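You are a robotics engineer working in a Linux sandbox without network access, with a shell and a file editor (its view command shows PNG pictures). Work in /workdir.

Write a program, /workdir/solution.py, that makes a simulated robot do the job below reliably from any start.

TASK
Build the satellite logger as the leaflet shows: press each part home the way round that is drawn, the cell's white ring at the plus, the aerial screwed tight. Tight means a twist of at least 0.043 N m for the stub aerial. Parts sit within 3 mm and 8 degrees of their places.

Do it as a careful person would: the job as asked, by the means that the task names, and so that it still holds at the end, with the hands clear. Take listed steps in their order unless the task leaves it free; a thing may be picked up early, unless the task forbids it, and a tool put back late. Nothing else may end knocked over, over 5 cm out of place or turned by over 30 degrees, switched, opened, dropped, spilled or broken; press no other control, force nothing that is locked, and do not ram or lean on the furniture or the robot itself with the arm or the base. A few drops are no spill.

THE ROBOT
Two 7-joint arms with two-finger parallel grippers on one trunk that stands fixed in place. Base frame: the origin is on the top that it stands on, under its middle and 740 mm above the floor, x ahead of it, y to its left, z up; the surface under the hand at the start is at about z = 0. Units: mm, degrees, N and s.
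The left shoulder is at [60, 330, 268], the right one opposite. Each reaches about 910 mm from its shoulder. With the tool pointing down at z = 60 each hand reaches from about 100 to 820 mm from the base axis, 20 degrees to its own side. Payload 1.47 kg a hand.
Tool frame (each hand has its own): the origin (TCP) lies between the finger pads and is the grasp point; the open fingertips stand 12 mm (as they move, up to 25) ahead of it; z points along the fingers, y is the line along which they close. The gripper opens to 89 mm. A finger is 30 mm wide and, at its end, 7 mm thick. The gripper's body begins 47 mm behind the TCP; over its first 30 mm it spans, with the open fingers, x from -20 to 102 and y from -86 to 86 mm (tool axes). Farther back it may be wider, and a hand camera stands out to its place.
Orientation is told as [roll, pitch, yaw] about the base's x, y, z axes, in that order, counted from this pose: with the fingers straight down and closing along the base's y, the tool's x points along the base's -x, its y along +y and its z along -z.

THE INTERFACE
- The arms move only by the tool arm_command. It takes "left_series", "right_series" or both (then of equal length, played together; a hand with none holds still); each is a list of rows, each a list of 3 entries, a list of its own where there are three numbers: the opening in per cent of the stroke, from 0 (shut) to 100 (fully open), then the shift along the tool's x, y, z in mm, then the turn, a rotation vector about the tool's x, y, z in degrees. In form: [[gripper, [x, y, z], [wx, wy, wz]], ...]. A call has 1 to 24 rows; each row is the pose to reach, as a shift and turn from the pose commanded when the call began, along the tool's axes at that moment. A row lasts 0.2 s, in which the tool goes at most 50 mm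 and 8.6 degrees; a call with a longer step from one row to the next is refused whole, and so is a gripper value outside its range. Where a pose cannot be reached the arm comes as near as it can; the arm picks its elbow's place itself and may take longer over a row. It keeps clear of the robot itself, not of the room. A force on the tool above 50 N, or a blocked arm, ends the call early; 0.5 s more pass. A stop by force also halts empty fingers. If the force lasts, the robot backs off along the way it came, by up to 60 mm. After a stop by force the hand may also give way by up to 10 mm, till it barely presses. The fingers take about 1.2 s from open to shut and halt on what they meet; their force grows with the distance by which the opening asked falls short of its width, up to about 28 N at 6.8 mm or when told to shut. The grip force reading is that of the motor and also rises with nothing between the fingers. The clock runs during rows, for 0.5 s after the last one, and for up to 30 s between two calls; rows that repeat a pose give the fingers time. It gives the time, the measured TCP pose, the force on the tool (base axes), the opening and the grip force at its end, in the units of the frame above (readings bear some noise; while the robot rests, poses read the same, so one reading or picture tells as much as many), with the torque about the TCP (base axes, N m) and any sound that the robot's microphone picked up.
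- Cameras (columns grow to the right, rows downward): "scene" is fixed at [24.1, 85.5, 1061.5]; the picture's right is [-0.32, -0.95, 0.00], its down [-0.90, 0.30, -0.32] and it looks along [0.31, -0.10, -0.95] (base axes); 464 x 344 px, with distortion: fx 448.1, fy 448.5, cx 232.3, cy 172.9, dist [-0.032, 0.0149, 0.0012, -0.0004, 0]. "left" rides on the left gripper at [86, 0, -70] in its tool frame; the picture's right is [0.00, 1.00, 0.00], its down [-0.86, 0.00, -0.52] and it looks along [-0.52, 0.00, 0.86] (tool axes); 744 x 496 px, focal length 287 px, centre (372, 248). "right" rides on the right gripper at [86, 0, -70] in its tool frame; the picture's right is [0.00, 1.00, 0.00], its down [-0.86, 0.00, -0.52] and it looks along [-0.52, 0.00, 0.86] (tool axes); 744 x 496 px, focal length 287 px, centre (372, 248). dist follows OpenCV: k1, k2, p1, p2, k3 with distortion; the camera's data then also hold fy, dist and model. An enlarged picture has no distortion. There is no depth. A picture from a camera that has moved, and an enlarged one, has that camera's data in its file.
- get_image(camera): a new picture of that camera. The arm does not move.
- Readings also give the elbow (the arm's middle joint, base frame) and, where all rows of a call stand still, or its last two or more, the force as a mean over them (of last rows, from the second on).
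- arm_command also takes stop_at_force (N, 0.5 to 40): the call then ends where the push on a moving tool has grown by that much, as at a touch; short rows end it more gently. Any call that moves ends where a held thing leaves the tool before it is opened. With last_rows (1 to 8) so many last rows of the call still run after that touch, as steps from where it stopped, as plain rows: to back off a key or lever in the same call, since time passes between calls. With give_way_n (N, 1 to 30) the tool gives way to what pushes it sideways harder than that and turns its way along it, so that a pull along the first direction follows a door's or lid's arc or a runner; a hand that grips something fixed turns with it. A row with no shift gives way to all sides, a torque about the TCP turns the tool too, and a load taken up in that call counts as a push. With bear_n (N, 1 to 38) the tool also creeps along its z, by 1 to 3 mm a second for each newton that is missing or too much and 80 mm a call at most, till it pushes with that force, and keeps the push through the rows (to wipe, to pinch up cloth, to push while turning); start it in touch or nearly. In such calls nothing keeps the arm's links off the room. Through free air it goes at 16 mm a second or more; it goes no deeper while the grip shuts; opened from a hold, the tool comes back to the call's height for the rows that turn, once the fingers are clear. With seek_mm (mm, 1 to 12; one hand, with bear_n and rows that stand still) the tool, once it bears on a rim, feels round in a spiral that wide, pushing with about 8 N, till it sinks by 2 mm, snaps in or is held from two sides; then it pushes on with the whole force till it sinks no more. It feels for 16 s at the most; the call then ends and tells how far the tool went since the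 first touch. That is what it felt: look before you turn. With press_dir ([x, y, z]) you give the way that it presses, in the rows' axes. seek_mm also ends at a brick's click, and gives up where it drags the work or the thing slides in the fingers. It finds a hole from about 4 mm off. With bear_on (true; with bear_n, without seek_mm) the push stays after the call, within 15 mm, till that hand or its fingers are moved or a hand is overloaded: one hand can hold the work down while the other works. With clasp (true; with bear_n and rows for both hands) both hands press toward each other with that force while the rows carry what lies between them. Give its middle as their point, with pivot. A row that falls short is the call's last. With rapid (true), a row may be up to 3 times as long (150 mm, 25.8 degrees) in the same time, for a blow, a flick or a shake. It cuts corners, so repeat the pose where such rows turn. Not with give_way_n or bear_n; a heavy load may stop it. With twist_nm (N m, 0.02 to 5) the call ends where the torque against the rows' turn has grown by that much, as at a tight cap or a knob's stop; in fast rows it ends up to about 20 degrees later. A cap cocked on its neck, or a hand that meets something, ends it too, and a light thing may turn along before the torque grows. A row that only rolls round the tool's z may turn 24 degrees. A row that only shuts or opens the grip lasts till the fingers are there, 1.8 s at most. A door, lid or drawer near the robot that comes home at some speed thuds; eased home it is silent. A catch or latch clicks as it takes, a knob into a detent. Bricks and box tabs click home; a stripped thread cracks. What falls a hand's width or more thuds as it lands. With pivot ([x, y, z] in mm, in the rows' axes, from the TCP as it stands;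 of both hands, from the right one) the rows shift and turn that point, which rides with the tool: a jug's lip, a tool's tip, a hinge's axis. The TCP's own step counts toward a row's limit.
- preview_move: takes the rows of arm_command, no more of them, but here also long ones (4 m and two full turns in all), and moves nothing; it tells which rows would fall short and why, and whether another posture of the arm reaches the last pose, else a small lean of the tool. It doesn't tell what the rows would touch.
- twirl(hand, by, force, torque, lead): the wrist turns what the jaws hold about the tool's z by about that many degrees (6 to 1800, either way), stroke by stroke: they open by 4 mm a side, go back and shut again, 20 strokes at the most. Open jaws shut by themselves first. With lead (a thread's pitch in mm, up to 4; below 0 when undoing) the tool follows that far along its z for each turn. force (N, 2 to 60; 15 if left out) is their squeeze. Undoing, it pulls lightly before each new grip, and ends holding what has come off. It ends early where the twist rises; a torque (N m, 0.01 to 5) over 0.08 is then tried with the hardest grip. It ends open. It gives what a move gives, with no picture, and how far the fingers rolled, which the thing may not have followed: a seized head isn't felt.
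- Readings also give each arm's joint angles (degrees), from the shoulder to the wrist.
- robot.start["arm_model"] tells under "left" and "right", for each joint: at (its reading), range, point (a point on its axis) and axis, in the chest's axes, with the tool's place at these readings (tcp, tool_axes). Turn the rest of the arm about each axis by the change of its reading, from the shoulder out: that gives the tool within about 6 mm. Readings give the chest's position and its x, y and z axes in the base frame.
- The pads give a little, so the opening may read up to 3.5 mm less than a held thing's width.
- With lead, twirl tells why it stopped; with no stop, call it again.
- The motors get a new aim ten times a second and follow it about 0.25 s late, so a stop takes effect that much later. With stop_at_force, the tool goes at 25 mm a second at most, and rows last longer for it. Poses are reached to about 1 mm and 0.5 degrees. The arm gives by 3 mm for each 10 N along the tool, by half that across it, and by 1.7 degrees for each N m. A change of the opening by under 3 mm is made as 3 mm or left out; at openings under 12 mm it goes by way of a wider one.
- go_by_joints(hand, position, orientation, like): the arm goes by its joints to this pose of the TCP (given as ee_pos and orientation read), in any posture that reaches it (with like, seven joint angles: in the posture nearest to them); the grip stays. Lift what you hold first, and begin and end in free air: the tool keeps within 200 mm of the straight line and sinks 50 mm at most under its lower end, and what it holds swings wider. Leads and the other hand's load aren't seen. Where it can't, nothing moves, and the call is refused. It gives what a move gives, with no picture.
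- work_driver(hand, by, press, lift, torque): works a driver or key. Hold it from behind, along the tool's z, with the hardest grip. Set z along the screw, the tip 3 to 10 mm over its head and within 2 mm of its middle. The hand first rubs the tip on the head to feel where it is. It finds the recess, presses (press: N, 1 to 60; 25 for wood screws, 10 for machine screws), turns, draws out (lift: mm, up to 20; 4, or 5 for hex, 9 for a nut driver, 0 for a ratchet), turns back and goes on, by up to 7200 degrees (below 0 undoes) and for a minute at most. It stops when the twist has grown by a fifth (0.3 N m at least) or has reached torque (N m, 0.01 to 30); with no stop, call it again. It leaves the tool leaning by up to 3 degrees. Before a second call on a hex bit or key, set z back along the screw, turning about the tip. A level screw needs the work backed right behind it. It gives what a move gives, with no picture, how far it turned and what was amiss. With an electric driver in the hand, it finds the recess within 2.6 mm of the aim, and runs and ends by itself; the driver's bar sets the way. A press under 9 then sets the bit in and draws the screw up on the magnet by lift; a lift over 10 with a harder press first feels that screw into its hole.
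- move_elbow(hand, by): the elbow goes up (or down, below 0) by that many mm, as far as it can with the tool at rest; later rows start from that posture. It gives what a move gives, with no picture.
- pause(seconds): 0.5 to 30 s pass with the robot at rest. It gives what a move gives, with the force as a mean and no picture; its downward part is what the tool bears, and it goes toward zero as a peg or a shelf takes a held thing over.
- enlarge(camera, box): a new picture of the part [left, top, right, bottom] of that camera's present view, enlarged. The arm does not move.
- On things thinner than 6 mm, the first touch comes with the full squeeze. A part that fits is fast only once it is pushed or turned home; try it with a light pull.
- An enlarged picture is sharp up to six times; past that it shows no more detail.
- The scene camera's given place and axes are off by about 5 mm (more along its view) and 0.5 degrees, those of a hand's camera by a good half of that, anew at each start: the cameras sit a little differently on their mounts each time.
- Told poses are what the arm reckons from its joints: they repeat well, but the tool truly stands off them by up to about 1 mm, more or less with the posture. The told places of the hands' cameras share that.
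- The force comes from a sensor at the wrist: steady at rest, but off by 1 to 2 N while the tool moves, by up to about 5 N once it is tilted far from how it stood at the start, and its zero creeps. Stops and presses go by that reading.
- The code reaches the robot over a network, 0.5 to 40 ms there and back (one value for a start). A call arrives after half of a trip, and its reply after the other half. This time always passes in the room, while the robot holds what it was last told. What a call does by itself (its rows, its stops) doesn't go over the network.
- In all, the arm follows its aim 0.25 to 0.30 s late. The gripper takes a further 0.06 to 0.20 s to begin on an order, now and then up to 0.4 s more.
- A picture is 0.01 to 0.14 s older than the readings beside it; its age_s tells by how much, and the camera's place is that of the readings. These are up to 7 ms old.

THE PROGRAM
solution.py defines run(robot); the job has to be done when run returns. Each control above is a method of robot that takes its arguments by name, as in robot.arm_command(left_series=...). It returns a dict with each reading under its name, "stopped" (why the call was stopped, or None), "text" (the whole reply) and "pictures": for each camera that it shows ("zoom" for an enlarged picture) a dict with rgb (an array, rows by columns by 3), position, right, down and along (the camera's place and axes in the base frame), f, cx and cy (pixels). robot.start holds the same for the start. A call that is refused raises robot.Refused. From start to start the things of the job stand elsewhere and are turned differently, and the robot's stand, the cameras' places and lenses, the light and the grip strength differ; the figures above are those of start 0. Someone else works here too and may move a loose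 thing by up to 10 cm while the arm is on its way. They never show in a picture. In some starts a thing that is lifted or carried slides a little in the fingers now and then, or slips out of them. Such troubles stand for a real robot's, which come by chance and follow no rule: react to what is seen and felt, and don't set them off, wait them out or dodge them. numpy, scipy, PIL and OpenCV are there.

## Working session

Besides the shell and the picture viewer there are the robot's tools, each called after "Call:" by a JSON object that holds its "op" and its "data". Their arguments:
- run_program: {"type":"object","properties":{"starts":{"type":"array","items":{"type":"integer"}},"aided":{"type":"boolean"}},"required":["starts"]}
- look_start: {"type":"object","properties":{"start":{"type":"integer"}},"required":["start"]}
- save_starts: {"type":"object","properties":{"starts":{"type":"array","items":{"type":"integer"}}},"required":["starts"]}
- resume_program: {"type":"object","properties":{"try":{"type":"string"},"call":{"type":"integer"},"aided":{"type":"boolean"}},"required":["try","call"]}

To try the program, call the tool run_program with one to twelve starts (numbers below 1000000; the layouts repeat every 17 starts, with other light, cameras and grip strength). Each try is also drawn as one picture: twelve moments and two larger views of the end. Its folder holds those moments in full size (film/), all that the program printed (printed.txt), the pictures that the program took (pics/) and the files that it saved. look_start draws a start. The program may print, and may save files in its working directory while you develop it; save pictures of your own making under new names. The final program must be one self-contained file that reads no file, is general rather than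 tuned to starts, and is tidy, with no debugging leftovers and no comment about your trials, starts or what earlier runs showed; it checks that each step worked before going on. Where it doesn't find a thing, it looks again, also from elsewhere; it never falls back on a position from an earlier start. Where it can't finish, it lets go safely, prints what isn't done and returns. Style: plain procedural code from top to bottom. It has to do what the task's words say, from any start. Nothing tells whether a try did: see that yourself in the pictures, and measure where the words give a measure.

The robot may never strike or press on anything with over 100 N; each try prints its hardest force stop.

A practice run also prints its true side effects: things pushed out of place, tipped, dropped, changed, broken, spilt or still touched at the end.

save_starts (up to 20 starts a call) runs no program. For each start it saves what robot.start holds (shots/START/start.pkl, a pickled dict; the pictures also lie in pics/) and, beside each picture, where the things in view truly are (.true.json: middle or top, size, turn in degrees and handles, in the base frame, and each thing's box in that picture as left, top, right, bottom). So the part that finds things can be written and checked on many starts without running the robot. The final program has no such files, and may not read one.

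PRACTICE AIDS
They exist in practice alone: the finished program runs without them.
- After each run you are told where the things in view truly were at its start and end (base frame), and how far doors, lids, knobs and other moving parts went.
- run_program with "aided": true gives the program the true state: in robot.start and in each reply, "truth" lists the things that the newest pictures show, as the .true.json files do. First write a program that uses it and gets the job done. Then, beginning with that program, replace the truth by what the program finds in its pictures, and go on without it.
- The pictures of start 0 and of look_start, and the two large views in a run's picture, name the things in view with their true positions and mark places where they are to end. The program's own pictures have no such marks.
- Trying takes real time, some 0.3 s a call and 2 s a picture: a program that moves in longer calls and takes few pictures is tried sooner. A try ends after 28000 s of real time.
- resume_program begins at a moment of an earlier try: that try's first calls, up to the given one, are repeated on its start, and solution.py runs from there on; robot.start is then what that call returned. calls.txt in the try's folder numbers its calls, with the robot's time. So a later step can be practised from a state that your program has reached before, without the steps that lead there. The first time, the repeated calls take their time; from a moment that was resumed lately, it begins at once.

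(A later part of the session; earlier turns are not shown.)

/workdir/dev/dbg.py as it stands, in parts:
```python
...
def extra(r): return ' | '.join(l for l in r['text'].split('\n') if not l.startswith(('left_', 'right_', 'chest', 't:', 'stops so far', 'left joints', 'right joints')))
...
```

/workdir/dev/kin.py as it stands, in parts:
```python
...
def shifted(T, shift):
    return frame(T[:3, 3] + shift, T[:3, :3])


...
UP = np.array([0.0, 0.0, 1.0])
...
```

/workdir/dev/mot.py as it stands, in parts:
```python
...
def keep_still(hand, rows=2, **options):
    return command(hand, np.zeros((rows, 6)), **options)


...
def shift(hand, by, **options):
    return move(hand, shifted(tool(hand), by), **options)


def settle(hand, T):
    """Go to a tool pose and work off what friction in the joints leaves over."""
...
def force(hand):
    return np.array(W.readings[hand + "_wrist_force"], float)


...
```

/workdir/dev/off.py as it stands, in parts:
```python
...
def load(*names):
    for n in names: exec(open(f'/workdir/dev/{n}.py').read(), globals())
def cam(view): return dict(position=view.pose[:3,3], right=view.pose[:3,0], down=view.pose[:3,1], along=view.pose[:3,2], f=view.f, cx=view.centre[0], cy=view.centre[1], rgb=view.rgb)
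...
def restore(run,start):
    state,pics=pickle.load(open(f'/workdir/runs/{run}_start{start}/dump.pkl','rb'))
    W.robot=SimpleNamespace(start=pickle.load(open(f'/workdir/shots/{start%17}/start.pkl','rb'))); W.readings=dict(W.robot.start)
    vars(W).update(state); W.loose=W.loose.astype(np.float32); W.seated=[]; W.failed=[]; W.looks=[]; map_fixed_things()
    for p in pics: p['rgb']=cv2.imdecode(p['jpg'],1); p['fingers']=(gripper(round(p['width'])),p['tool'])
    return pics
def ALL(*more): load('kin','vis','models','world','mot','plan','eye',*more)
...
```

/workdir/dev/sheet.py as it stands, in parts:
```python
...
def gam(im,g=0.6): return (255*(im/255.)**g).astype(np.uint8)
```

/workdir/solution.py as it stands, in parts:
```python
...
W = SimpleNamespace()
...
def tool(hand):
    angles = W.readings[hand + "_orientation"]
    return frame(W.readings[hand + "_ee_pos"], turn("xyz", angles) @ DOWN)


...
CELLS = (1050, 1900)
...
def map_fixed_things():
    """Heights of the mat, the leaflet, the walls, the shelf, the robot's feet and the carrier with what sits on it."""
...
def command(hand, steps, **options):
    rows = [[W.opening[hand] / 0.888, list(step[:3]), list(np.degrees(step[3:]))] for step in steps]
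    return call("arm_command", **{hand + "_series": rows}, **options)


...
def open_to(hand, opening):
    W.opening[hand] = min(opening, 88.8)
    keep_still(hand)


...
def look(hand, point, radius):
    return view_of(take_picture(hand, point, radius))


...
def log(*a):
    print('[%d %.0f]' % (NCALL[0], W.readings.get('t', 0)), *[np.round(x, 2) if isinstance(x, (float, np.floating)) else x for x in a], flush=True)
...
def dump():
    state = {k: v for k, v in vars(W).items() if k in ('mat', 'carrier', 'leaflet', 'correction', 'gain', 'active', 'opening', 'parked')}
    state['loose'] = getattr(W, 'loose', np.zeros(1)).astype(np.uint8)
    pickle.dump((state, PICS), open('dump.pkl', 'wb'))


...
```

```bash
cd /workdir && grep -v '^\(left_\|right_\|chest\)' runs/018_start0/printed.txt | cut -c1-220; ls runs/018_start0 runs/018_start0/film
```

```text
[40 62] set up [337.22 -68.42  -0.  ] [308.93 -67.65  31.49] [510.24 -48.63   0.  ] [array([-2. , -0.7,  4.5, -0.2,  0.1,  0.1]), array([-1.1,  0.3, -5. , -0.1,  0.2,  0.1])]
[47 74] encoder [ 209.81 -359.36   18.95] share 0.73 tilt 112.01 right False 10.61 [ 437.69 -164.68   18.86]
[51 85] pre [-0.2 -0.2 -0.1  0.  -0.3  0.2] 0.64
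[54 88] at [ 0.6  0.5 -0.2 -0.3 -0.1 -0.3] p [ 209.9 -360.5   39.8] f [ 0.4  0.4 -0.2] tq [-0.05, 0.06, 0.03] w 38.9
[55 90] shut p [ 209.9 -360.5   39.8] f [ 0.3  0.6 -0.1] tq [-0.05, 0.06, 0.04] w 30.0 30.0
[60 95] held [ 0.1 -0.4  0.4  0.   0.4  0.2] 0.64
[66 99]   down [ 0.4 -0.4 -0.2  0.3  0.1  0.1] p [ 438.3 -163.1   40.7] f [ 1.  -0.3  0.2] tq [0.06, 0.14, -0.06] w 30.0
[67 100]   down [ 0.4 -0.4 -0.3  0.3  0.1  0.1] p [ 438.3 -163.    40.8] f [ 1.1 -0.2  0.1] tq [0.05, 0.15, -0.07] w 30.0
[68 101]   down [-0.5 -0.4 -0.2  0.3  0.1  0.1] p [ 438.3 -162.8   39.9] f [ 1.  -0.3  0. ] tq [0.06, 0.14, -0.06] w 30.0
[69 102]   down [-0.7 -0.6 -0.2  0.3  0.1  0.1] p [ 438.5 -162.7   39.7] f [ 0.7 -0.6  2.5] tq [0.06, 0.17, -0.05] w 30.0
[80 113] encoder [ 437.92 -164.84   18.78] share 0.81 tilt 111.6 right False 7.69 [ 436.31 -134.49   15.73]
[85 125] pre [0.  0.  0.1 0.1 0.4 0.1] 0.81
[91 130] at [ 0.   0.7  0.2  0.   0.1 -0. ] p [ 437.2 -182.    39.9] f [-0.4  0.4 -0.3] tq [-0.04, -0.05, -0.02] w 38.9
[92 132] shut p [ 437.3 -182.    39.9] f [0.  0.5 0. ] tq [-0.03, -0.04, -0.02] w 30.0 30.0
[98 141] held [ 0.6 -0.6 -0.4 -0.2 -0.9 -0.1] 0.77
[104 146]   down [ 1.1  0.5  0.4 -0.1 -0.1 -0.1] p [ 437.5 -147.7   40.2] f [-0.4  0.7 -1.3] tq [0.06, -0.04, -0.04] w 30.0
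[105 146]   down [ 1.   0.7  0.1 -0.   0.  -0.1] p [ 437.6 -147.8   39.9] f [-1.1  0.7  0.7] tq [0.1, -0.07, -0.04] w 30.0
[116 157] encoder [ 436.83 -135.47   15.43] share 0.79 tilt 43.81 right True 2.21 [267.91 -99.69  41.56]
[121 170] pre [ 0.3 -0.1  0.  -0.1  0.5 -0.1] 0.84
[124 173] at [ 0.1  0.6  0.2 -0.   0.2  0.1] p [ 436.1 -128.1   39. ] f [ 1.5 -0.6  0.1] tq [0.07, 0.16, -0.15] w 39.3
[125 174] shut p [ 437.  -128.    39.5] f [ 1.3 -0.5  1. ] tq [0.07, 0.16, -0.16] w 30.0 30.0
[130 179] held [ 2.1  0.8  0.3  0.3 -4.   0.1] 0.56
[130 179] seat [ 0.3 -0.2  0.6 -0.1  0.  -0. ] 0.86
[136 184]   press [-0.2  0.5  7.5  0.  -0.2  0.2] p [ 268.9 -108.5   72.4] f [0.8 0.6 2. ] tq [0.02, 0.02, 0.0] w 30.0
[137 184]   press [-0.2  0.3  6.1  0.1  0.1  0.3] p [ 268.7 -108.6   70.9] f [-1.5 -0.5  8.5] tq [0.07, 0.05, 0.02] w 30.0
[138 185]   press [-0.3  0.3  5.6  0.1  0.2  0.3] p [ 268.7 -108.6   70.4] f [-3.5 -3.  15.2] tq [0.08, 0.11, 0.03] w 30.0
[139 186]   press [-0.4  0.4  4.5  0.1  0.2  0.2] p [ 268.8 -108.5   69.3] f [-2.  -5.3 18.3] tq [0.04, 0.1, 0.04] w 30.0
[140 187]   press [-0.2  0.2  3.9  0.2  0.3  0.2] p [ 268.6 -108.7   68.7] f [-3.5 -5.7 24.3] tq [0.06, 0.12, 0.05] w 30.0
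[141 187]    ! arm_command None heard: snap
[141 187]   press [-0.1  0.4  0.3  0.3  0.5  0.2] p [ 268.7 -108.9   65.1] f [-3.7 -4.2 23.2] tq [0.14, 0.18, 0.06] w 30.0
[142 188]   ease p [ 268.5 -109.    65.2] f [ 4.8  8.2 -4.9] tq [0.17, -0.05, -0.03] w 30.0
[143 189]   ease p [ 268.5 -108.9   65.2] f [2.1 1.5 3.2] tq [0.18, -0.05, 0.0] w 30.0
[144 190]   ease p [ 268.5 -108.9   65.2] f [2.7 2.9 1. ] tq [0.18, 0.01, 0.09] w 30.0
[145 190]   ease p [ 268.5 -108.9   65.2] f [2.6 3.  0.8] tq [0.16, 0.02, 0.1] w 30.0
[148 193] end [ 0.4  0.3  0.4 -0.1  1.2  0.2] 0.62
[156 201] knob [ 277.58 -327.6     7.53] share 0.66 tilt 1.73 right True 1.59 [267.87 -99.73  54.26]
[161 209] pre [ 0.2  0.   0.  -0.   0.  -0. ] 0.04
[166 213] at [ 0.7  0.1 -0.4 -0.2  0.3 -0.5] p [ 287.4 -324.4   36.7] f [0.1 0.2 0.2] tq [-0.03, 0.01, 0.0] w 24.8
[167 215] shut p [ 287.3 -324.4   36.6] f [0.2 0.1 0.2] tq [-0.01, 0.03, 0.0] w 0.0 15.5
[172 219] held [-0.  0. -0. -0. -0.  0.] 0.0
[172 219] seat [-0.1 -0.1  0.4 -0.  -0.1  0.1] 0.8
[176 222]   press [ 0.1  0.1  9.   0.3 -0.4 -0.1] p [267.4 -89.9  93. ] f [0.  0.1 0. ] tq [-0.02, 0.01, 0.0] w 0.0
[177 223]   press [ 0.3  0.3  6.7  0.3 -0.4 -0.1] p [267.6 -90.1  90.7] f [-0.2  0.1  0. ] tq [-0.01, -0.03, 0.0] w 0.0
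[178 224]   press [-0.   0.3  5.4  0.3 -0.4 -0.1] p [267.6 -89.8  89.4] f [-1.6 -1.3  5.5] tq [-0.13, 0.02, -0.01] w 0.0
[179 224]   press [-0.1  0.3  5.2  0.3 -0.4 -0.1] p [267.6 -89.7  89.2] f [-3.7 -2.1 12. ] tq [-0.18, 0.07, -0.03] w 0.0
[180 225]   press [-0.3  0.4  5.1  0.3 -0.5 -0.1] p [267.7 -89.5  89.1] f [-6.  -4.2 19.7] tq [-0.28, 0.13, -0.06] w 0.0
[181 226]   press [-0.5  0.5  4.8  0.6 -0.4 -0.2] p [267.7 -89.3  88.8] f [-5.4 -4.2 25. ] tq [-0.33, 0.11, -0.06] w 0.0
[182 227]   press [-0.6  0.5  4.7  0.8 -0.4 -0.2] p [267.6 -89.2  88.7] f [-4.8 -5.6 30.9] tq [-0.43, 0.08, -0.06] w 0.0
[183 228]   press [-0.7  0.7  4.7  0.9 -0.4 -0.2] p [267.7 -89.1  88.7] f [-6.6 -6.1 37.3] tq [-0.51, 0.09, -0.09] w 0.0
[184 228]   press [-0.8  0.7  4.7  1.1 -0.3 -0.3] p [267.6 -89.1  88.7] f [-5.4 -6.8 41.1] tq [-0.57, 0.07, -0.08] w 0.0
[185 229]   press [-0.8  0.7  4.7  1.2 -0.1 -0.3] p [267.6 -89.2  88.7] f [-4.2 -2.4 39.1] tq [-0.49, 0.03, -0.1] w 0.0
[186 230]   ease p [265.3 -91.8  89.4] f [3.9 3.6 8.3] tq [0.01, -0.16, 0.05] w 0.0
[187 230]   ease p [263.7 -94.2  89.6] f [1.6 0.7 3.1] tq [0.01, -0.08, 0.02] w 0.0
[188 231]   ease p [262.9 -94.4  89.4] f [1.5 0.3 2.4] tq [-0.02, -0.05, 0.01] w 0.0
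[199 240] end [-0.1  0.6 -2.1 -0.3 -0.  -0. ] 0.24
[209 251] aerial [ 322.99 -383.19    8.22] share 0.49 tilt 0.26 right True 0.95 [ 329.95 -171.66   38.26]
[215 260] pre [-0.1 -0.3  0.3 -0.   0.1  0.1] 0.61
[221 265] at [-0.2 -0.1  0.6  0.1  0.1  0.1] p [ 322.7 -383.6   45.2] f [-0.1  0.1  0.1] tq [-0.01, -0.01, 0.0] w 20.5
[222 267] shut p [ 322.8 -383.6   45.3] f [0.1 0.1 0. ] tq [0.0, 0.0, 0.01] w 12.5 12.0
[228 274] held [-1.1  0.5  0.6 -0.2  3.3 -0. ] 0.37
[228 274] seat [ 0.5 -0.   0.5 -0.   0.  -0. ] 0.68
[234 279]   down [-0.6  0.8  8.2  0.1 -0.1  0.1] p [ 331.  -172.6   84.3] f [0.1 0.1 0.1] tq [-0.02, 0.01, 0.01] w 12.5
[235 280]   down [-0.7  1.2  7.   0.2 -0.1  0.1] p [ 331.3 -172.5   83.1] f [-0.1  0.3  0. ] tq [-0.03, -0.02, 0.0] w 12.5
[236 280]   down [-0.6  1.1  7.   0.2 -0.1  0.1] p [ 331.2 -172.6   83.1] f [-0.1  0.1 -0.1] tq [-0.02, -0.02, 0.01] w 12.5
[237 281]   down [-0.3  1.   6.4  0.2 -0.1  0.1] p [ 331.1 -172.9   82.5] f [-0.3  0.   0.3] tq [-0.01, 0.0, 0.01] w 12.5
[238 282]   down [-0.3  0.8  6.2  0.1 -0.1  0.1] p [ 331.  -172.9   82.3] f [-1.4 -0.3  2.4] tq [-0.06, 0.01, 0.0] w 12.5
[239 283]   down [-0.2  0.7  6.   0.1 -0.1  0.1] p [ 330.9 -173.    82.1] f [-2.3 -0.8  5.2] tq [-0.1, 0.07, 0.01] w 12.5
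[240 334]    ! twirl None fingers rolled: 720.0 | strokes: 5
[240 334] twirl p [ 330.7 -173.    76.6] f [-0.3  0.4  0.1] tq [-0.04, -0.05, 0.0] w 19.1 t: 334.4
fingers rolled: 720.0
strokes: 5
[241 387]    ! twirl the twist at the wrist rose to the torque asked for fingers rolled: 350.0 | strokes: 7 | stopped: the twist at the wrist rose to the torque asked for
[241 387] twirl p [ 329.5 -172.9   76.3] f [-0.3  0.5 -0.1] tq [-0.06, -0.04, 0.0] w 19.1 t: 386.6
fingers rolled: 350.0
strokes: 7
stopped: the twist at the wrist rose to the torque asked for
[252 396] end [ 0.2 -0.6  0.8 -0.  -0.4 -0.4] 0.52
runs/018_start0:
calls.txt
dump.pkl
film
film.png
pics
printed.txt
solution.py

runs/018_start0/film:
00_0s.png
01_11s.png
02_39s.png
03_59s.png
04_87s.png
05_105s.png
06_133s.png
07_162s.png
08_190s.png
09_223s.png
10_276s.png
11_396s.png
```

View /workdir/runs/018_start0/film.png

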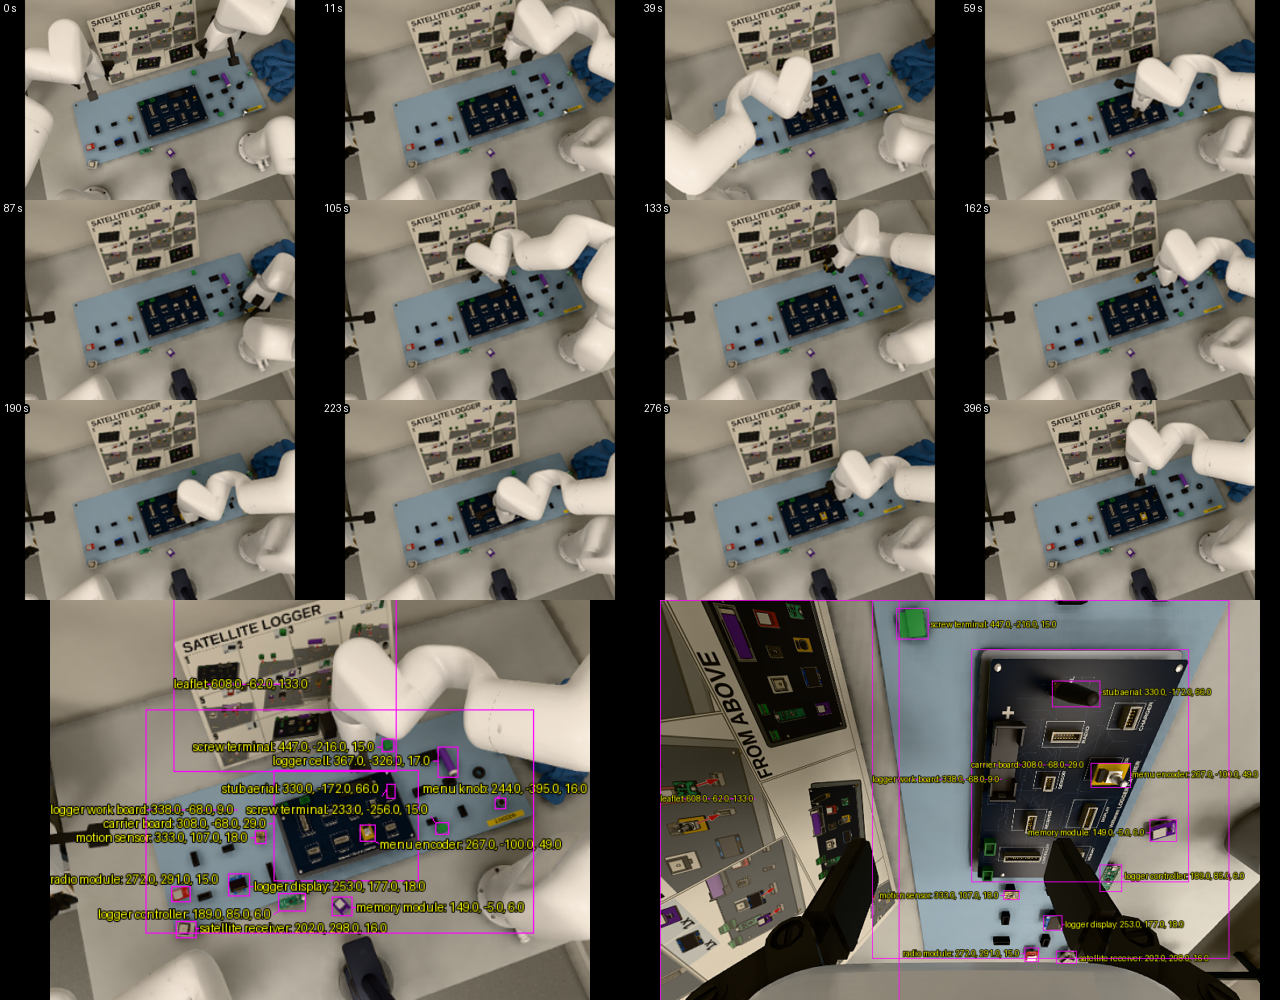

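```bash
cd /workdir
cat > tmp/mk.py <<'EOF'
import sys, pickle, numpy as np
args=sys.argv[1:]; state=''
if args and args[0].startswith('runs/'):
    st=pickle.load(open(f'/workdir/{args.pop(0)}/dump.pkl','rb'))[0]; st.pop('loose')
    np.set_printoptions(precision=6,threshold=100000)
    state='\narray=np.array\nSTATE='+repr(st)+'\n'
names=['kin','vis','models','world','mot','plan','eye']+args
open('/workdir/solution.py','w').write(''.join(open(f'/workdir/dev/{n}.py').read() for n in names)+state)
EOF
cat > dev/t10.py <<'EOF'

def run(robot):
    W.robot, W.readings = robot, dict(robot.start)
    vars(W).update(STATE); W.loose = np.zeros(CELLS, np.float32); W.seated, W.failed, W.looks = [], [], []
    map_fixed_things()
    h = 'right'
    W.opening[h] = 19
    log(W.robot.start['arm_model'][h]['range'])
    open_to(h, 0)
    tq = lambda: np.array(W.readings[h + '_wrist_torque']) @ tool(h)[:3, 2]
    log(st(h), tq())
    for k in range(40):
        command(h, [[0, 0, 0, 0, 0, np.radians(2 if k < 20 else 5)]])
        log(k, W.readings[h + '_orientation'], tq(), st(h))
EOF
python3 tmp/mk.py runs/018_start0 dbg t10; sed -n 236,246p runs/018_start0/calls.txt | cut -c1-200
```

```text
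236 280.4 s arm_command
237 281.2 s arm_command
238 282.0 s arm_command
239 282.7 s arm_command
240 334.4 s twirl
241 386.6 s twirl
242 387.5 s arm_command
243 388.3 s arm_command
244 388.3 s enlarge
245 390.5 s arm_command
246 391.2 s arm_command
```

Call:
{"op": "resume_program", "data": {"try": "runs/018_start0", "call": 241, "aided": true}}

```text
start 0: the program ran to its end; ended at 419 s after 41 calls; force stops 0; side effects: logger aerial is still touched; picture: runs/019_start0/film.png
truly, at the start (base frame, mm): carrier board middle [308.0, -68.0, 29.0], turned -90.0 degrees; logger controller middle [189.0, 85.0, 6.0], turned 179.0 degrees; logger display middle [253.0, 177.0, 18.0], turned -90.0 degrees; satellite receiver middle [202.0, 298.0, 16.0], turned -24.0 degrees; motion sensor middle [333.0, 107.0, 18.0], turned -90.0 degrees; memory module middle [149.0, -5.0, 6.0], turned -66.0 degrees; radio module middle [272.0, 291.0, 15.0], turned 1.0 degrees; charging module middle [363.0, -449.0, 14.0], turned 110.0 degrees; menu encoder middle [206.0, -354.0, 16.0], turned 129.0 degrees; screw terminal middle [447.0, -216.0, 15.0], turned -85.0 degrees; screw terminal middle [233.0, -256.0, 15.0], turned 12.0 degrees; menu knob middle [278.0, -327.0, 16.0], turned 32.0 degrees; stub aerial middle [323.0, -383.0, 36.0], turned -90.0 degrees; logger cell middle [367.0, -337.0, 17.0], turned -177.0 degrees; logger work board middle [338.0, -68.0, 9.0], turned -90.0 degrees; leaflet middle [608.0, -62.0, 133.0], turned -89.0 degrees
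truly, at the end (base frame, mm): carrier board middle [308.0, -68.0, 29.0], turned -90.0 degrees; logger controller middle [189.0, 85.0, 6.0], turned 179.0 degrees; logger display middle [253.0, 177.0, 18.0], turned -90.0 degrees; satellite receiver middle [202.0, 298.0, 16.0], turned -24.0 degrees; motion sensor middle [333.0, 107.0, 18.0], turned -90.0 degrees; memory module middle [149.0, -5.0, 6.0], turned -66.0 degrees; radio module middle [272.0, 291.0, 15.0], turned 1.0 degrees; charging module middle [363.0, -449.0, 14.0], turned 110.0 degrees; menu encoder middle [267.0, -100.0, 49.0], turned -90.0 degrees; screw terminal middle [447.0, -216.0, 15.0], turned -85.0 degrees; screw terminal middle [233.0, -256.0, 15.0], turned 12.0 degrees; menu knob middle [244.0, -395.0, 16.0], turned 60.0 degrees; stub aerial middle [330.0, -172.0, 66.0], turned 130.0 degrees; logger cell middle [367.0, -326.0, 17.0], turned -177.0 degrees; logger work board middle [338.0, -68.0, 9.0], turned -90.0 degrees; leaflet middle [608.0, -62.0, 133.0], turned -89.0 degrees
0.5] tq [-0.28, -0.13, 0.04] w 12.9
[31 411] 29 [3.3, -0.9, -5.2] -0.13 p [ 328.6 -173.3   75.7] f [-6.1  0.3  2. ] tq [-0.28, -0.08, 0.12] w 12.5
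[32 412] 30 [3.3, -0.5, -10.4] -0.2 p [ 328.6 -173.2   75.7] f [-5.4  0.   1.5] tq [-0.39, -0.1, 0.19] w 12.9
[33 413] 31 [3.4, -0.2, -15.4] -0.19 p [ 328.5 -173.1   75.7] f [-5.2  1.9  1.4] tq [-0.41, -0.05, 0.18] w 12.9
[34 414] 32 [3.4, 0.3, -20.4] -0.1 p [ 328.1 -172.9   75.7] f [-5.2  2.2  1.4] tq [-0.25, 0.02, 0.1] w 12.5
[35 414]    ! arm_command None right hand out of reach, approached as far as the arm can: row 1 (row 1: the arm would meet the robot's body; short by 0.0 mm and 3.0 degrees)
[35 414] 33 [3.5, 0.5, -21.9] -0.11 p [ 327.9 -172.9   75.6] f [-4.5  2.   0.1] tq [-0.3, 0.05, 0.11] w 12.9
[36 415]    ! arm_command None right hand out of reach, approached as far as the arm can: row 1 (row 1: joint 7 at its end (1 is at the shoulder); short by 0.0 mm and 5.0 degrees)
[36 415] 34 [3.5, 0.5, -21.9] -0.03 p [ 327.9 -172.9   75.7] f [-4.8  1.7  0. ] tq [-0.24, 0.07, 0.03] w 12.9
[37 416]    ! arm_command None right hand out of reach, approached as far as the arm can: row 1 (row 1: joint 7 at its end (1 is at the shoulder); short by 0.0 mm and 5.0 degrees)
[37 416] 35 [3.5, 0.5, -21.9] -0.03 p [ 328.  -172.9   75.7] f [-4.6  1.8  0. ] tq [-0.22, 0.06, 0.03] w 12.9
[38 417]    ! arm_command None right hand out of reach, approached as far as the arm can: row 1 (row 1: joint 7 at its end (1 is at the shoulder); short by 0.0 mm and 5.0 degrees)
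[38 417] 36 [3.5, 0.5, -21.9] -0.04 p [ 328.  -173.    75.7] f [-4.6  1.7  0. ] tq [-0.23, 0.08, 0.04] w 12.9
[39 417]    ! arm_command None right hand out of reach, approached as far as the arm can: row 1 (row 1: joint 7 at its end (1 is at the shoulder); short by 0.0 mm and 5.0 degrees)
[39 417] 37 [3.5, 0.5, -21.9] -0.04 p [ 328.  -173.    75.7] f [-4.6  1.7  0.1] tq [-0.21, 0.06, 0.04] w 12.9
[40 418]    ! arm_command None right hand out of reach, approached as far as the arm can: row 1 (row 1: joint 7 at its end (1 is at the shoulder); short by 0.0 mm and 5.0 degrees)
[40 418] 38 [3.5, 0.5, -21.9] -0.06 p [ 328.  -173.    75.7] f [-4.6  1.9  0. ] tq [-0.29, 0.04, 0.06] w 12.9
[41 419]    ! arm_command None right hand out of reach, approached as far as the arm can: row 1 (row 1: joint 7 at its end (1 is at the shoulder); short by 0.0 mm and 5.0 degrees)
[41 419] 39 [3.5, 0.5, -21.9] -0.04 p [ 328.  -173.    75.7] f [-4.5  1.7  0. ] tq [-0.24, 0.07, 0.04] w 12.9
```

```bash
cd /workdir && head -36 runs/019_start0/printed.txt | cut -c1-200
```

```text
[0 387] [[-175.0, 175.0], [-116.0, 118.0], [-175.0, 175.0], [-3.0, 181.0], [-175.0, 175.0], [-95.0, 178.0], [-175.0, 175.0]]
[1 388] p [ 329.5 -172.9   76.1] f [-0.3  0.5  0.1] tq [-0.07, -0.04, 0.03] w 12.5 -0.03
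[2 389] 0 [-0.9, -3.6, 82.4] -0.06 p [ 329.4 -172.9   76.1] f [-0.2  0.4  0.1] tq [-0.06, -0.03, 0.06] w 12.5
[3 390] 1 [-0.6, -3.6, 80.4] -0.08 p [ 329.5 -172.9   76.1] f [-0.2  0.2  0.2] tq [-0.08, -0.06, 0.07] w 12.5
[4 391] 2 [-0.6, -3.6, 78.5] -0.06 p [ 329.5 -172.9   76.1] f [0.  0.6 0.2] tq [-0.06, -0.04, 0.06] w 12.5
[5 391] 3 [-0.4, -3.6, 76.4] -0.04 p [ 329.5 -172.9   76.1] f [-0.3  0.3  0.3] tq [-0.07, -0.04, 0.04] w 12.5
[6 392] 4 [-0.4, -3.6, 74.5] -0.08 p [ 329.5 -172.9   76.1] f [-0.3  0.3  0. ] tq [-0.02, -0.08, 0.07] w 12.5
[7 393] 5 [0.0, -3.7, 72.5] -0.07 p [ 329.6 -172.8   76.1] f [-0.1  0.1  0.4] tq [-0.03, -0.01, 0.07] w 12.5
[8 394] 6 [0.0, -3.7, 70.6] -0.14 p [ 329.6 -172.8   76.1] f [-0.2  0.7  0.1] tq [-0.07, -0.05, 0.14] w 12.5
[9 394] 7 [0.0, -3.7, 68.7] -0.11 p [ 329.6 -172.7   76.1] f [-0.3  0.6  0.1] tq [-0.05, -0.03, 0.11] w 12.5
[10 395] 8 [0.2, -3.7, 66.7] -0.1 p [ 329.7 -172.7   76. ] f [0.  0.2 0. ] tq [-0.05, -0.01, 0.1] w 12.5
[11 396] 9 [0.2, -3.7, 64.7] -0.14 p [ 329.7 -172.6   76. ] f [0.  0.6 0.2] tq [-0.05, -0.08, 0.13] w 12.5
[12 397] 10 [0.5, -3.7, 62.8] -0.13 p [ 329.8 -172.6   76. ] f [-0.3  0.5  0.2] tq [-0.04, -0.08, 0.12] w 12.5
[13 398] 11 [0.5, -3.8, 60.9] -0.15 p [ 329.7 -172.7   76. ] f [-0.1  0.1  0.2] tq [-0.04, -0.07, 0.15] w 12.5
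[14 398] 12 [0.9, -3.7, 58.7] -0.12 p [ 329.8 -172.9   76. ] f [-0.5 -0.3  0.1] tq [-0.06, -0.11, 0.11] w 12.5
[15 399] 13 [0.9, -3.7, 56.7] -0.09 p [ 329.6 -173.1   76. ] f [-0.7 -0.2  0.2] tq [-0.06, -0.05, 0.09] w 12.5
[16 400] 14 [1.1, -3.6, 54.5] -0.09 p [ 329.6 -173.3   76. ] f [-0.8  0.4  0.3] tq [-0.11, -0.16, 0.08] w 12.5
[17 401] 15 [1.0, -3.6, 52.8] -0.15 p [ 329.5 -173.2   75.9] f [-1.1  0.8  0.2] tq [-0.08, -0.12, 0.14] w 12.5
[18 401] 16 [1.2, -3.6, 50.5] -0.08 p [ 329.5 -173.2   75.9] f [-0.8  0.7  0. ] tq [-0.05, -0.09, 0.07] w 12.5
[19 402] 17 [1.2, -3.6, 48.6] -0.14 p [ 329.5 -173.1   75.9] f [-0.9  0.2  0.5] tq [-0.08, -0.11, 0.13] w 12.5
[20 403] 18 [1.5, -3.5, 46.7] -0.16 p [ 329.5 -173.1   75.9] f [-0.8  0.7  0.2] tq [-0.14, -0.21, 0.14] w 12.5
[21 404] 19 [1.5, -3.5, 44.5] -0.17 p [ 329.6 -173.1   75.9] f [-1.   0.8  0.1] tq [-0.13, -0.27, 0.15] w 12.5
[22 404] 20 [1.8, -3.3, 39.6] -0.12 p [ 329.8 -173.    75.9] f [-0.2  0.7  0.2] tq [-0.1, -0.2, 0.11] w 12.5
[23 405] 21 [2.1, -3.1, 34.4] -0.16 p [ 329.9 -172.9   75.9] f [-1.1  0.8  0.3] tq [-0.19, -0.23, 0.14] w 12.5
[24 406] 22 [2.2, -2.8, 29.7] -0.15 p [ 329.7 -173.    75.8] f [-1.6  0.5  0.2] tq [-0.19, -0.21, 0.13] w 12.5
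[25 407] 23 [2.5, -2.7, 24.6] -0.18 p [ 329.8 -173.1   75.8] f [-0.5  0.8  0.2] tq [-0.27, -0.22, 0.16] w 12.5
[26 408] 24 [2.5, -2.4, 19.7] -0.15 p [ 329.8 -173.1   75.8] f [-0.6  0.7  0.2] tq [-0.18, -0.18, 0.14] w 12.5
[27 408] 25 [2.8, -2.3, 14.6] -0.13 p [ 329.6 -173.1   75.8] f [-1.8  1.1  0.3] tq [-0.26, -0.24, 0.11] w 12.9
[28 409] 26 [2.8, -1.9, 9.6] -0.15 p [ 329.5 -173.1   75.8] f [-1.5  1.2  0. ] tq [-0.39, -0.19, 0.13] w 12.9
[29 410] 27 [2.9, -1.6, 4.5] -0.15 p [ 329.2 -173.2   75.8] f [-2.   0.6  0.5] tq [-0.22, -0.17, 0.14] w 12.5
[30 411] 28 [3.1, -1.4, -0.5] -0.05 p [ 328.8 -173.4   75.7] f [-2.8  1.1  0.5] tq [-0.28, -0.13, 0.04] w 12.9
[31 411] 29 [3.3, -0.9, -5.2] -0.13 p [ 328.6 -173.3   75.7] f [-6.1  0.3  2. ] tq [-0.28, -0.08, 0.12] w 12.5
[32 412] 30 [3.3, -0.5, -10.4] -0.2 p [ 328.6 -173.2   75.7] f [-5.4  0.   1.5] tq [-0.39, -0.1, 0.19] w 12.9
[33 413] 31 [3.4, -0.2, -15.4] -0.19 p [ 328.5 -173.1   75.7] f [-5.2  1.9  1.4] tq [-0.41, -0.05, 0.18] w 12.9
[34 414] 32 [3.4, 0.3, -20.4] -0.1 p [ 328.1 -172.9   75.7] f [-5.2  2.2  1.4] tq [-0.25, 0.02, 0.1] w 12.5
[35 414]    ! arm_command None right hand out of reach, approached as far as the arm can: row 1 (row 1: the arm would meet the robot's body; short by 0.0 mm and 3.0 degrees)
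```

```bash
cd /workdir && cat > tmp/x.py <<'EOF'
exec(open('dev/off.py').read()); ALL()
pics=restore('018',0)
print([(i,p['call']) for i,p in enumerate(pics)])
sel=[p for p in pics if p['call'] in (130,148,161,205,207,209,215,228,244)]
ims=[cv2.resize(gam(p['rgb'],0.6),(600,400)) for p in sel]
while len(ims)%3: ims.append(ims[0]*0)
cv2.imwrite('tmp/a.png',np.vstack([np.hstack(ims[i:i+3]) for i in range(0,len(ims),3)])[...,::-1])
EOF
python3 tmp/x.py
```

```text
[(0, 7), (1, 9), (2, 11), (3, 13), (4, 19), (5, 21), (6, 23), (7, 25), (8, 28), (9, 30), (10, 32), (11, 36), (12, 38), (13, 40), (14, 43), (15, 45), (16, 47), (17, 51), (18, 60), (19, 76), (20, 78), (21, 80), (22, 85), (23, 98), (24, 112), (25, 114), (26, 116), (27, 121), (28, 130), (29, 148), (30, 152), (31, 154), (32, 156), (33, 161), (34, 172), (35, 191), (36, 195), (37, 197), (38, 199), (39, 203), (40, 205), (41, 209), (42, 215), (43, 228), (44, 244), (45, 248), (46, 250), (47, 252)]
```

```bash
cd /workdir && sed -i 's/(130,148,161,205,207,209,215,228,244)/(130,148,156,161,205,209,215,228,244)/' tmp/x.py && python3 tmp/x.py >/dev/null
```

```text
(no output)
```

View /workdir/tmp/a.png

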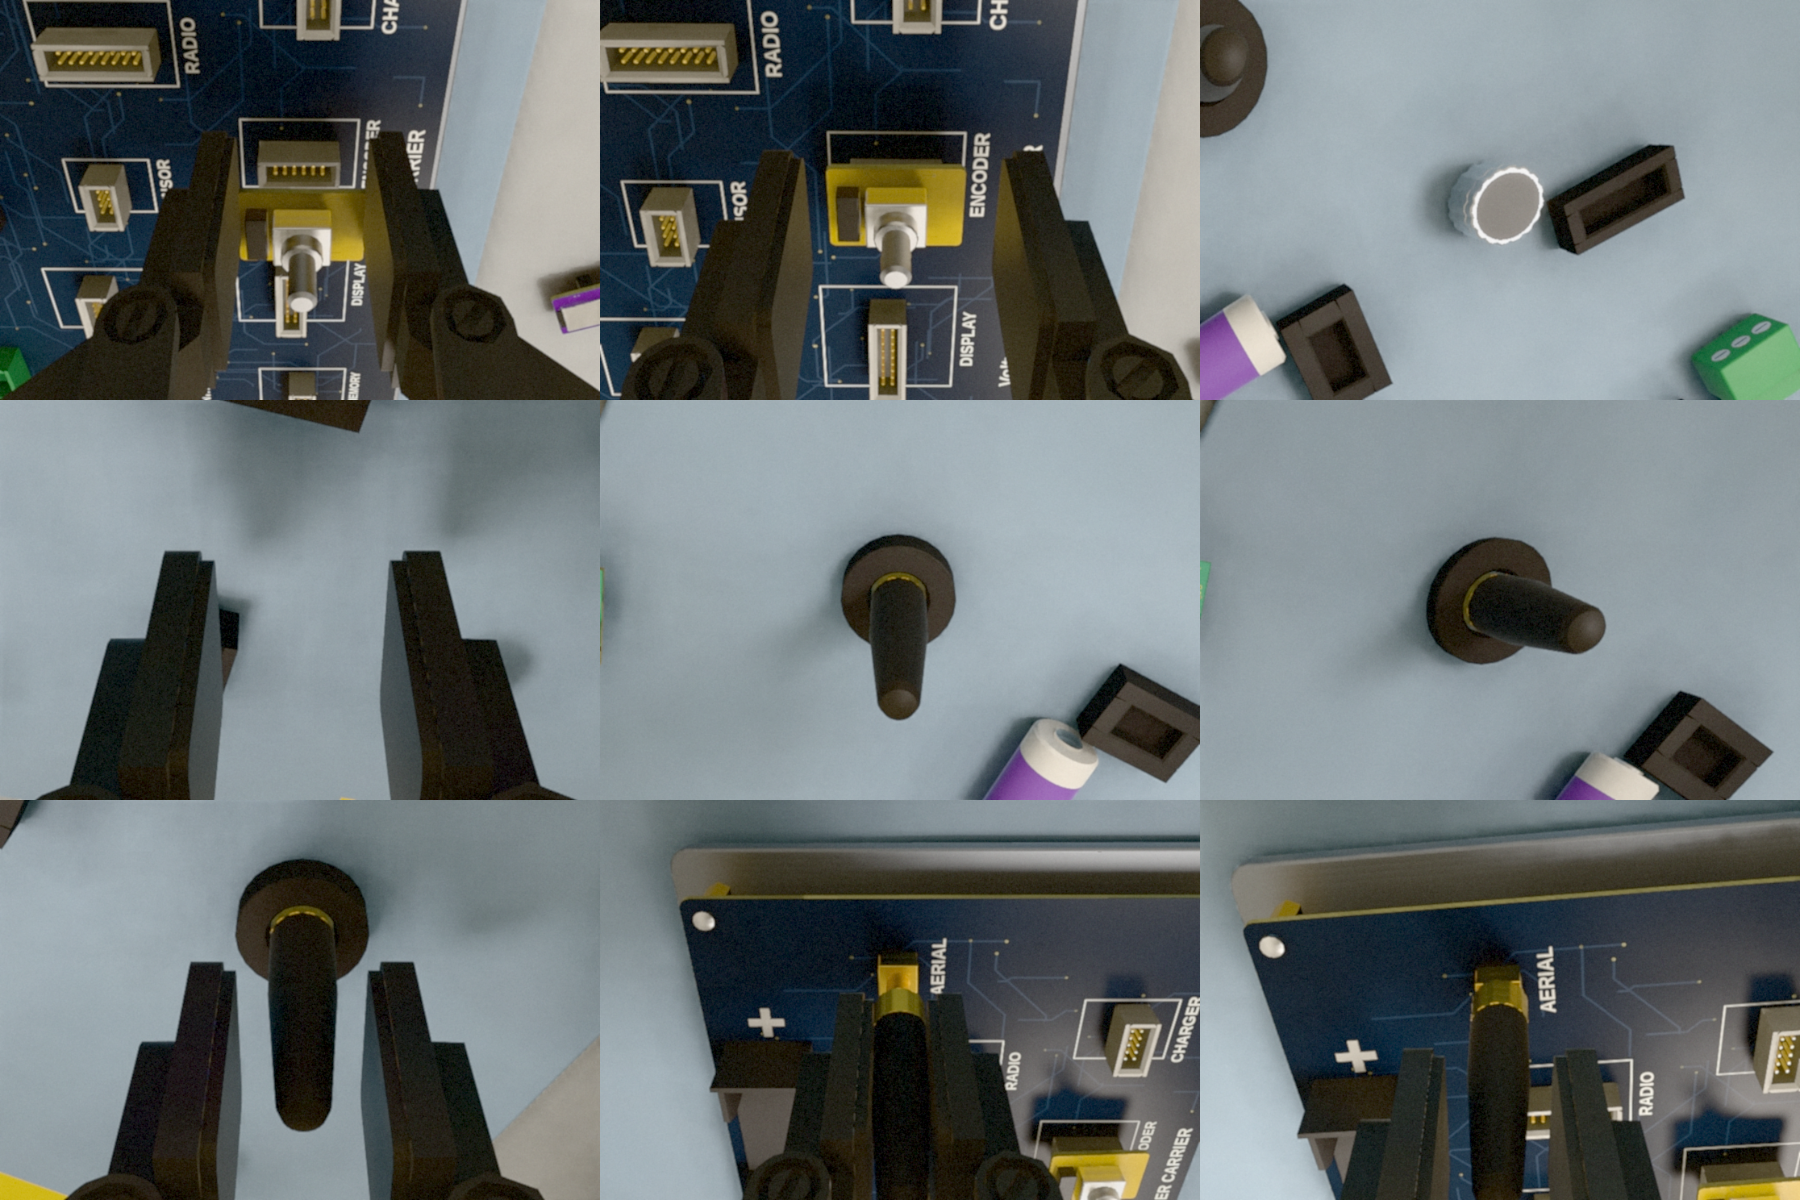

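```bash
cd /workdir && cat > dev/t10.py <<'EOF'

def run(robot):
    W.robot, W.readings = robot, dict(robot.start)
    vars(W).update(STATE); W.loose = np.zeros(CELLS, np.float32); W.seated, W.failed, W.looks = [], [], []
    map_fixed_things()
    h = 'right'
    W.opening[h] = 0
    T0 = shifted(tool(h), 2 * UP)
    for off in ([0, 0], [0, -1], [0, 1.5], [2, -1], [-3, -1]):
        settle(h, shifted(T0, [*off, 0]))
        zero = force(h)
        log('offset', off, st(h))
        for k in range(10):
            load = force(h) - zero
            shift(h, np.r_[load[:2] / 6, -1.5])
            log('  ', st(h))
            if (force(h) - zero)[2] > 9: break
        r = keep_still(h, 3, bear_n=8, seek_mm=4)
        log('seek', st(h), r['stopped'], extra(r))
        shift(h, 10 * UP)
EOF
python3 tmp/mk.py runs/018_start0 dbg t10
```

```text
(no output)
```

Call:
{"op": "resume_program", "data": {"try": "runs/018_start0", "call": 234, "aided": true}}

```text
start 0: the program ran to its end; ended at 367 s after 65 calls; force stops 0; side effects: logger aerial is still touched; picture: runs/020_start0/film.png
truly, at the start (base frame, mm): carrier board middle [308.0, -68.0, 29.0], turned -90.0 degrees; logger controller middle [189.0, 85.0, 6.0], turned 179.0 degrees; logger display middle [253.0, 177.0, 18.0], turned -90.0 degrees; satellite receiver middle [202.0, 298.0, 16.0], turned -24.0 degrees; motion sensor middle [333.0, 107.0, 18.0], turned -90.0 degrees; memory module middle [149.0, -5.0, 6.0], turned -66.0 degrees; radio module middle [272.0, 291.0, 15.0], turned 1.0 degrees; charging module middle [363.0, -449.0, 14.0], turned 110.0 degrees; menu encoder middle [206.0, -354.0, 16.0], turned 129.0 degrees; screw terminal middle [447.0, -216.0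, 15.0], turned -85.0 degrees; screw terminal middle [233.0, -256.0, 15.0], turned 12.0 degrees; menu knob middle [278.0, -327.0, 16.0], turned 32.0 degrees; stub aerial middle [323.0, -383.0, 36.0], turned -90.0 degrees; logger cell middle [367.0, -337.0, 17.0], turned -177.0 degrees; logger work board middle [338.0, -68.0, 9.0], turned -90.0 degrees; leaflet middle [608.0, -62.0, 133.0], turned -89.0 degrees
truly, at the end (base frame, mm): carrier board middle [304.0, -70.0, 29.0], turned -92.0 degrees; logger controller middle [189.0, 85.0, 6.0], turned 179.0 degrees; logger display middle [253.0, 177.0, 18.0], turned -90.0 degrees; satellite receiver middle [202.0, 298.0, 16.0], turned -24.0 degrees; motion sensor middle [333.0, 107.0, 18.0], turned -90.0 degrees; memory module middle [149.0, -5.0, 6.0], turned -66.0 degrees; radio module middle [272.0, 291.0, 15.0], turned 1.0 degrees; menu encoder middle [263.0, -101.0, 49.0], turned -92.0 degrees; screw terminal middle [447.0, -216.0, 15.0], turned -85.0 degrees; screw terminal middle [233.0, -256.0, 15.0], turned 12.0 degrees; menu knob middle [244.0, -395.0, 16.0], turned 60.0 degrees; stub aerial middle [331.0, -172.0, 76.0], turned 149.0 degrees; logger work board middle [338.0, -68.0, 9.0], turned -90.0 degrees; leaflet middle [608.0, -62.0, 133.0], turned -89.0 degrees; blue work t-shirt middle [351.0, -577.0, 44.0], its own corners (two of the hem, then the upper outer ends) [[343.0, -483.0, 3.0], [370.0, -588.0, 2.0], [222.0, -496.0, 12.0], [410.0, -508.0, 1.0]], the middle of its top edge [319.0, -687.0, 5.0], 12% lying open
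.1] tq [-0.03, -0.02, 0.0] w 12.5
[41 329]    p [ 333.5 -173.6   85. ] f [-0.1  0.4  0. ] tq [-0.05, -0.01, 0.0] w 12.5
[42 330]    p [ 333.7 -173.7   82.7] f [-0.2  0.5  0.1] tq [-0.06, -0.02, 0.0] w 12.5
[43 330]    p [ 333.8 -173.3   81.9] f [-0.1  0.4  0. ] tq [-0.04, -0.01, 0.01] w 12.5
[44 331]    p [ 333.7 -173.7   80.4] f [-0.2  0.3  0.1] tq [-0.04, -0.03, 0.0] w 12.5
[45 332]    p [ 333.4 -173.6   78.3] f [-0.2  0.3 -0.1] tq [-0.03, -0.03, 0.01] w 12.5
[46 333]    p [ 333.3 -173.8   77. ] f [-0.3  0.2 -0.1] tq [-0.02, -0.04, 0.01] w 12.5
[47 333]    p [ 333.5 -173.6   76.1] f [-0.4  0.3  0.3] tq [-0.04, -0.03, 0.01] w 12.5
[48 334]    p [ 333.9 -173.5   76.1] f [-2.  -0.4  5.3] tq [-0.1, 0.07, 0.01] w 12.5
[49 335]    p [ 333.8 -174.4   73. ] f [ 0.5  0.5 -0.1] tq [-0.05, -0.04, 0.01] w 12.5
[50 336]    p [ 334.1 -174.1   71.9] f [ 0.1 -0.8  2.6] tq [-0.09, -0.01, 0.01] w 12.5
[51 352]    ! arm_command None the right tool went since the first touch: [13.6, -4.7, -2.9]
[51 352] seek p [ 347.7 -178.8   68.9] f [0.  3.1 6.4] tq [0.05, -0.01, -0.01] w 12.5 None the right tool went since the first touch: [13.6, -4.7, -2.9]
[57 356] offset [-3, -1] p [ 327.5 -174.    87.1] f [-0.2  0.4 -0.2] tq [-0.05, -0.03, 0.0] w 12.5
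[58 357]    p [ 327.5 -173.8   85.1] f [-0.2  0.4 -0.1] tq [-0.04, -0.03, 0.0] w 12.5
[59 358]    p [ 327.8 -173.9   83.8] f [-0.2  0.5  0.1] tq [-0.06, -0.02, 0.0] w 12.5
[60 358]    p [ 328.1 -173.8   83.4] f [-0.8  0.   2.7] tq [-0.04, 0.02, 0.01] w 12.5
[61 359]    p [ 328.2 -173.7   83.4] f [-1.7 -0.3  5.6] tq [-0.11, 0.07, 0.01] w 12.5
[62 360]    p [ 328.1 -173.4   83.7] f [-1.   0.3  8.8] tq [-0.07, 0.05, 0.0] w 12.5
[63 361]    p [ 328.3 -173.4   83.7] f [-2.2 -0.7 11.7] tq [-0.1, 0.11, 0.02] w 12.5
[64 366]    ! arm_command stopped in row 3 (right hand): it sank and bears again, or is held from two sides; the commanded pose is now the measured one the right tool went since the first touch: [2.4, 1.1, -7.5] | stopped in row 3 (right hand): it sank and bears again, or is held from two sides; the commanded pose is now the measured one
[64 366] seek p [ 330.9 -172.2   76. ] f [-0.8  0.3  1. ] tq [-0.04, -0.02, 0.0] w 12.5 stopped in row 3 (right hand): it sank and bears again, or is held from two sides; the commanded pose is now the measured one the right tool went since the first touch: [2.4, 1.1, -7.5] | stopped in row 3 (right hand): it sank and bears again, or is held from two sides; the commanded pose is now the measured one
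```

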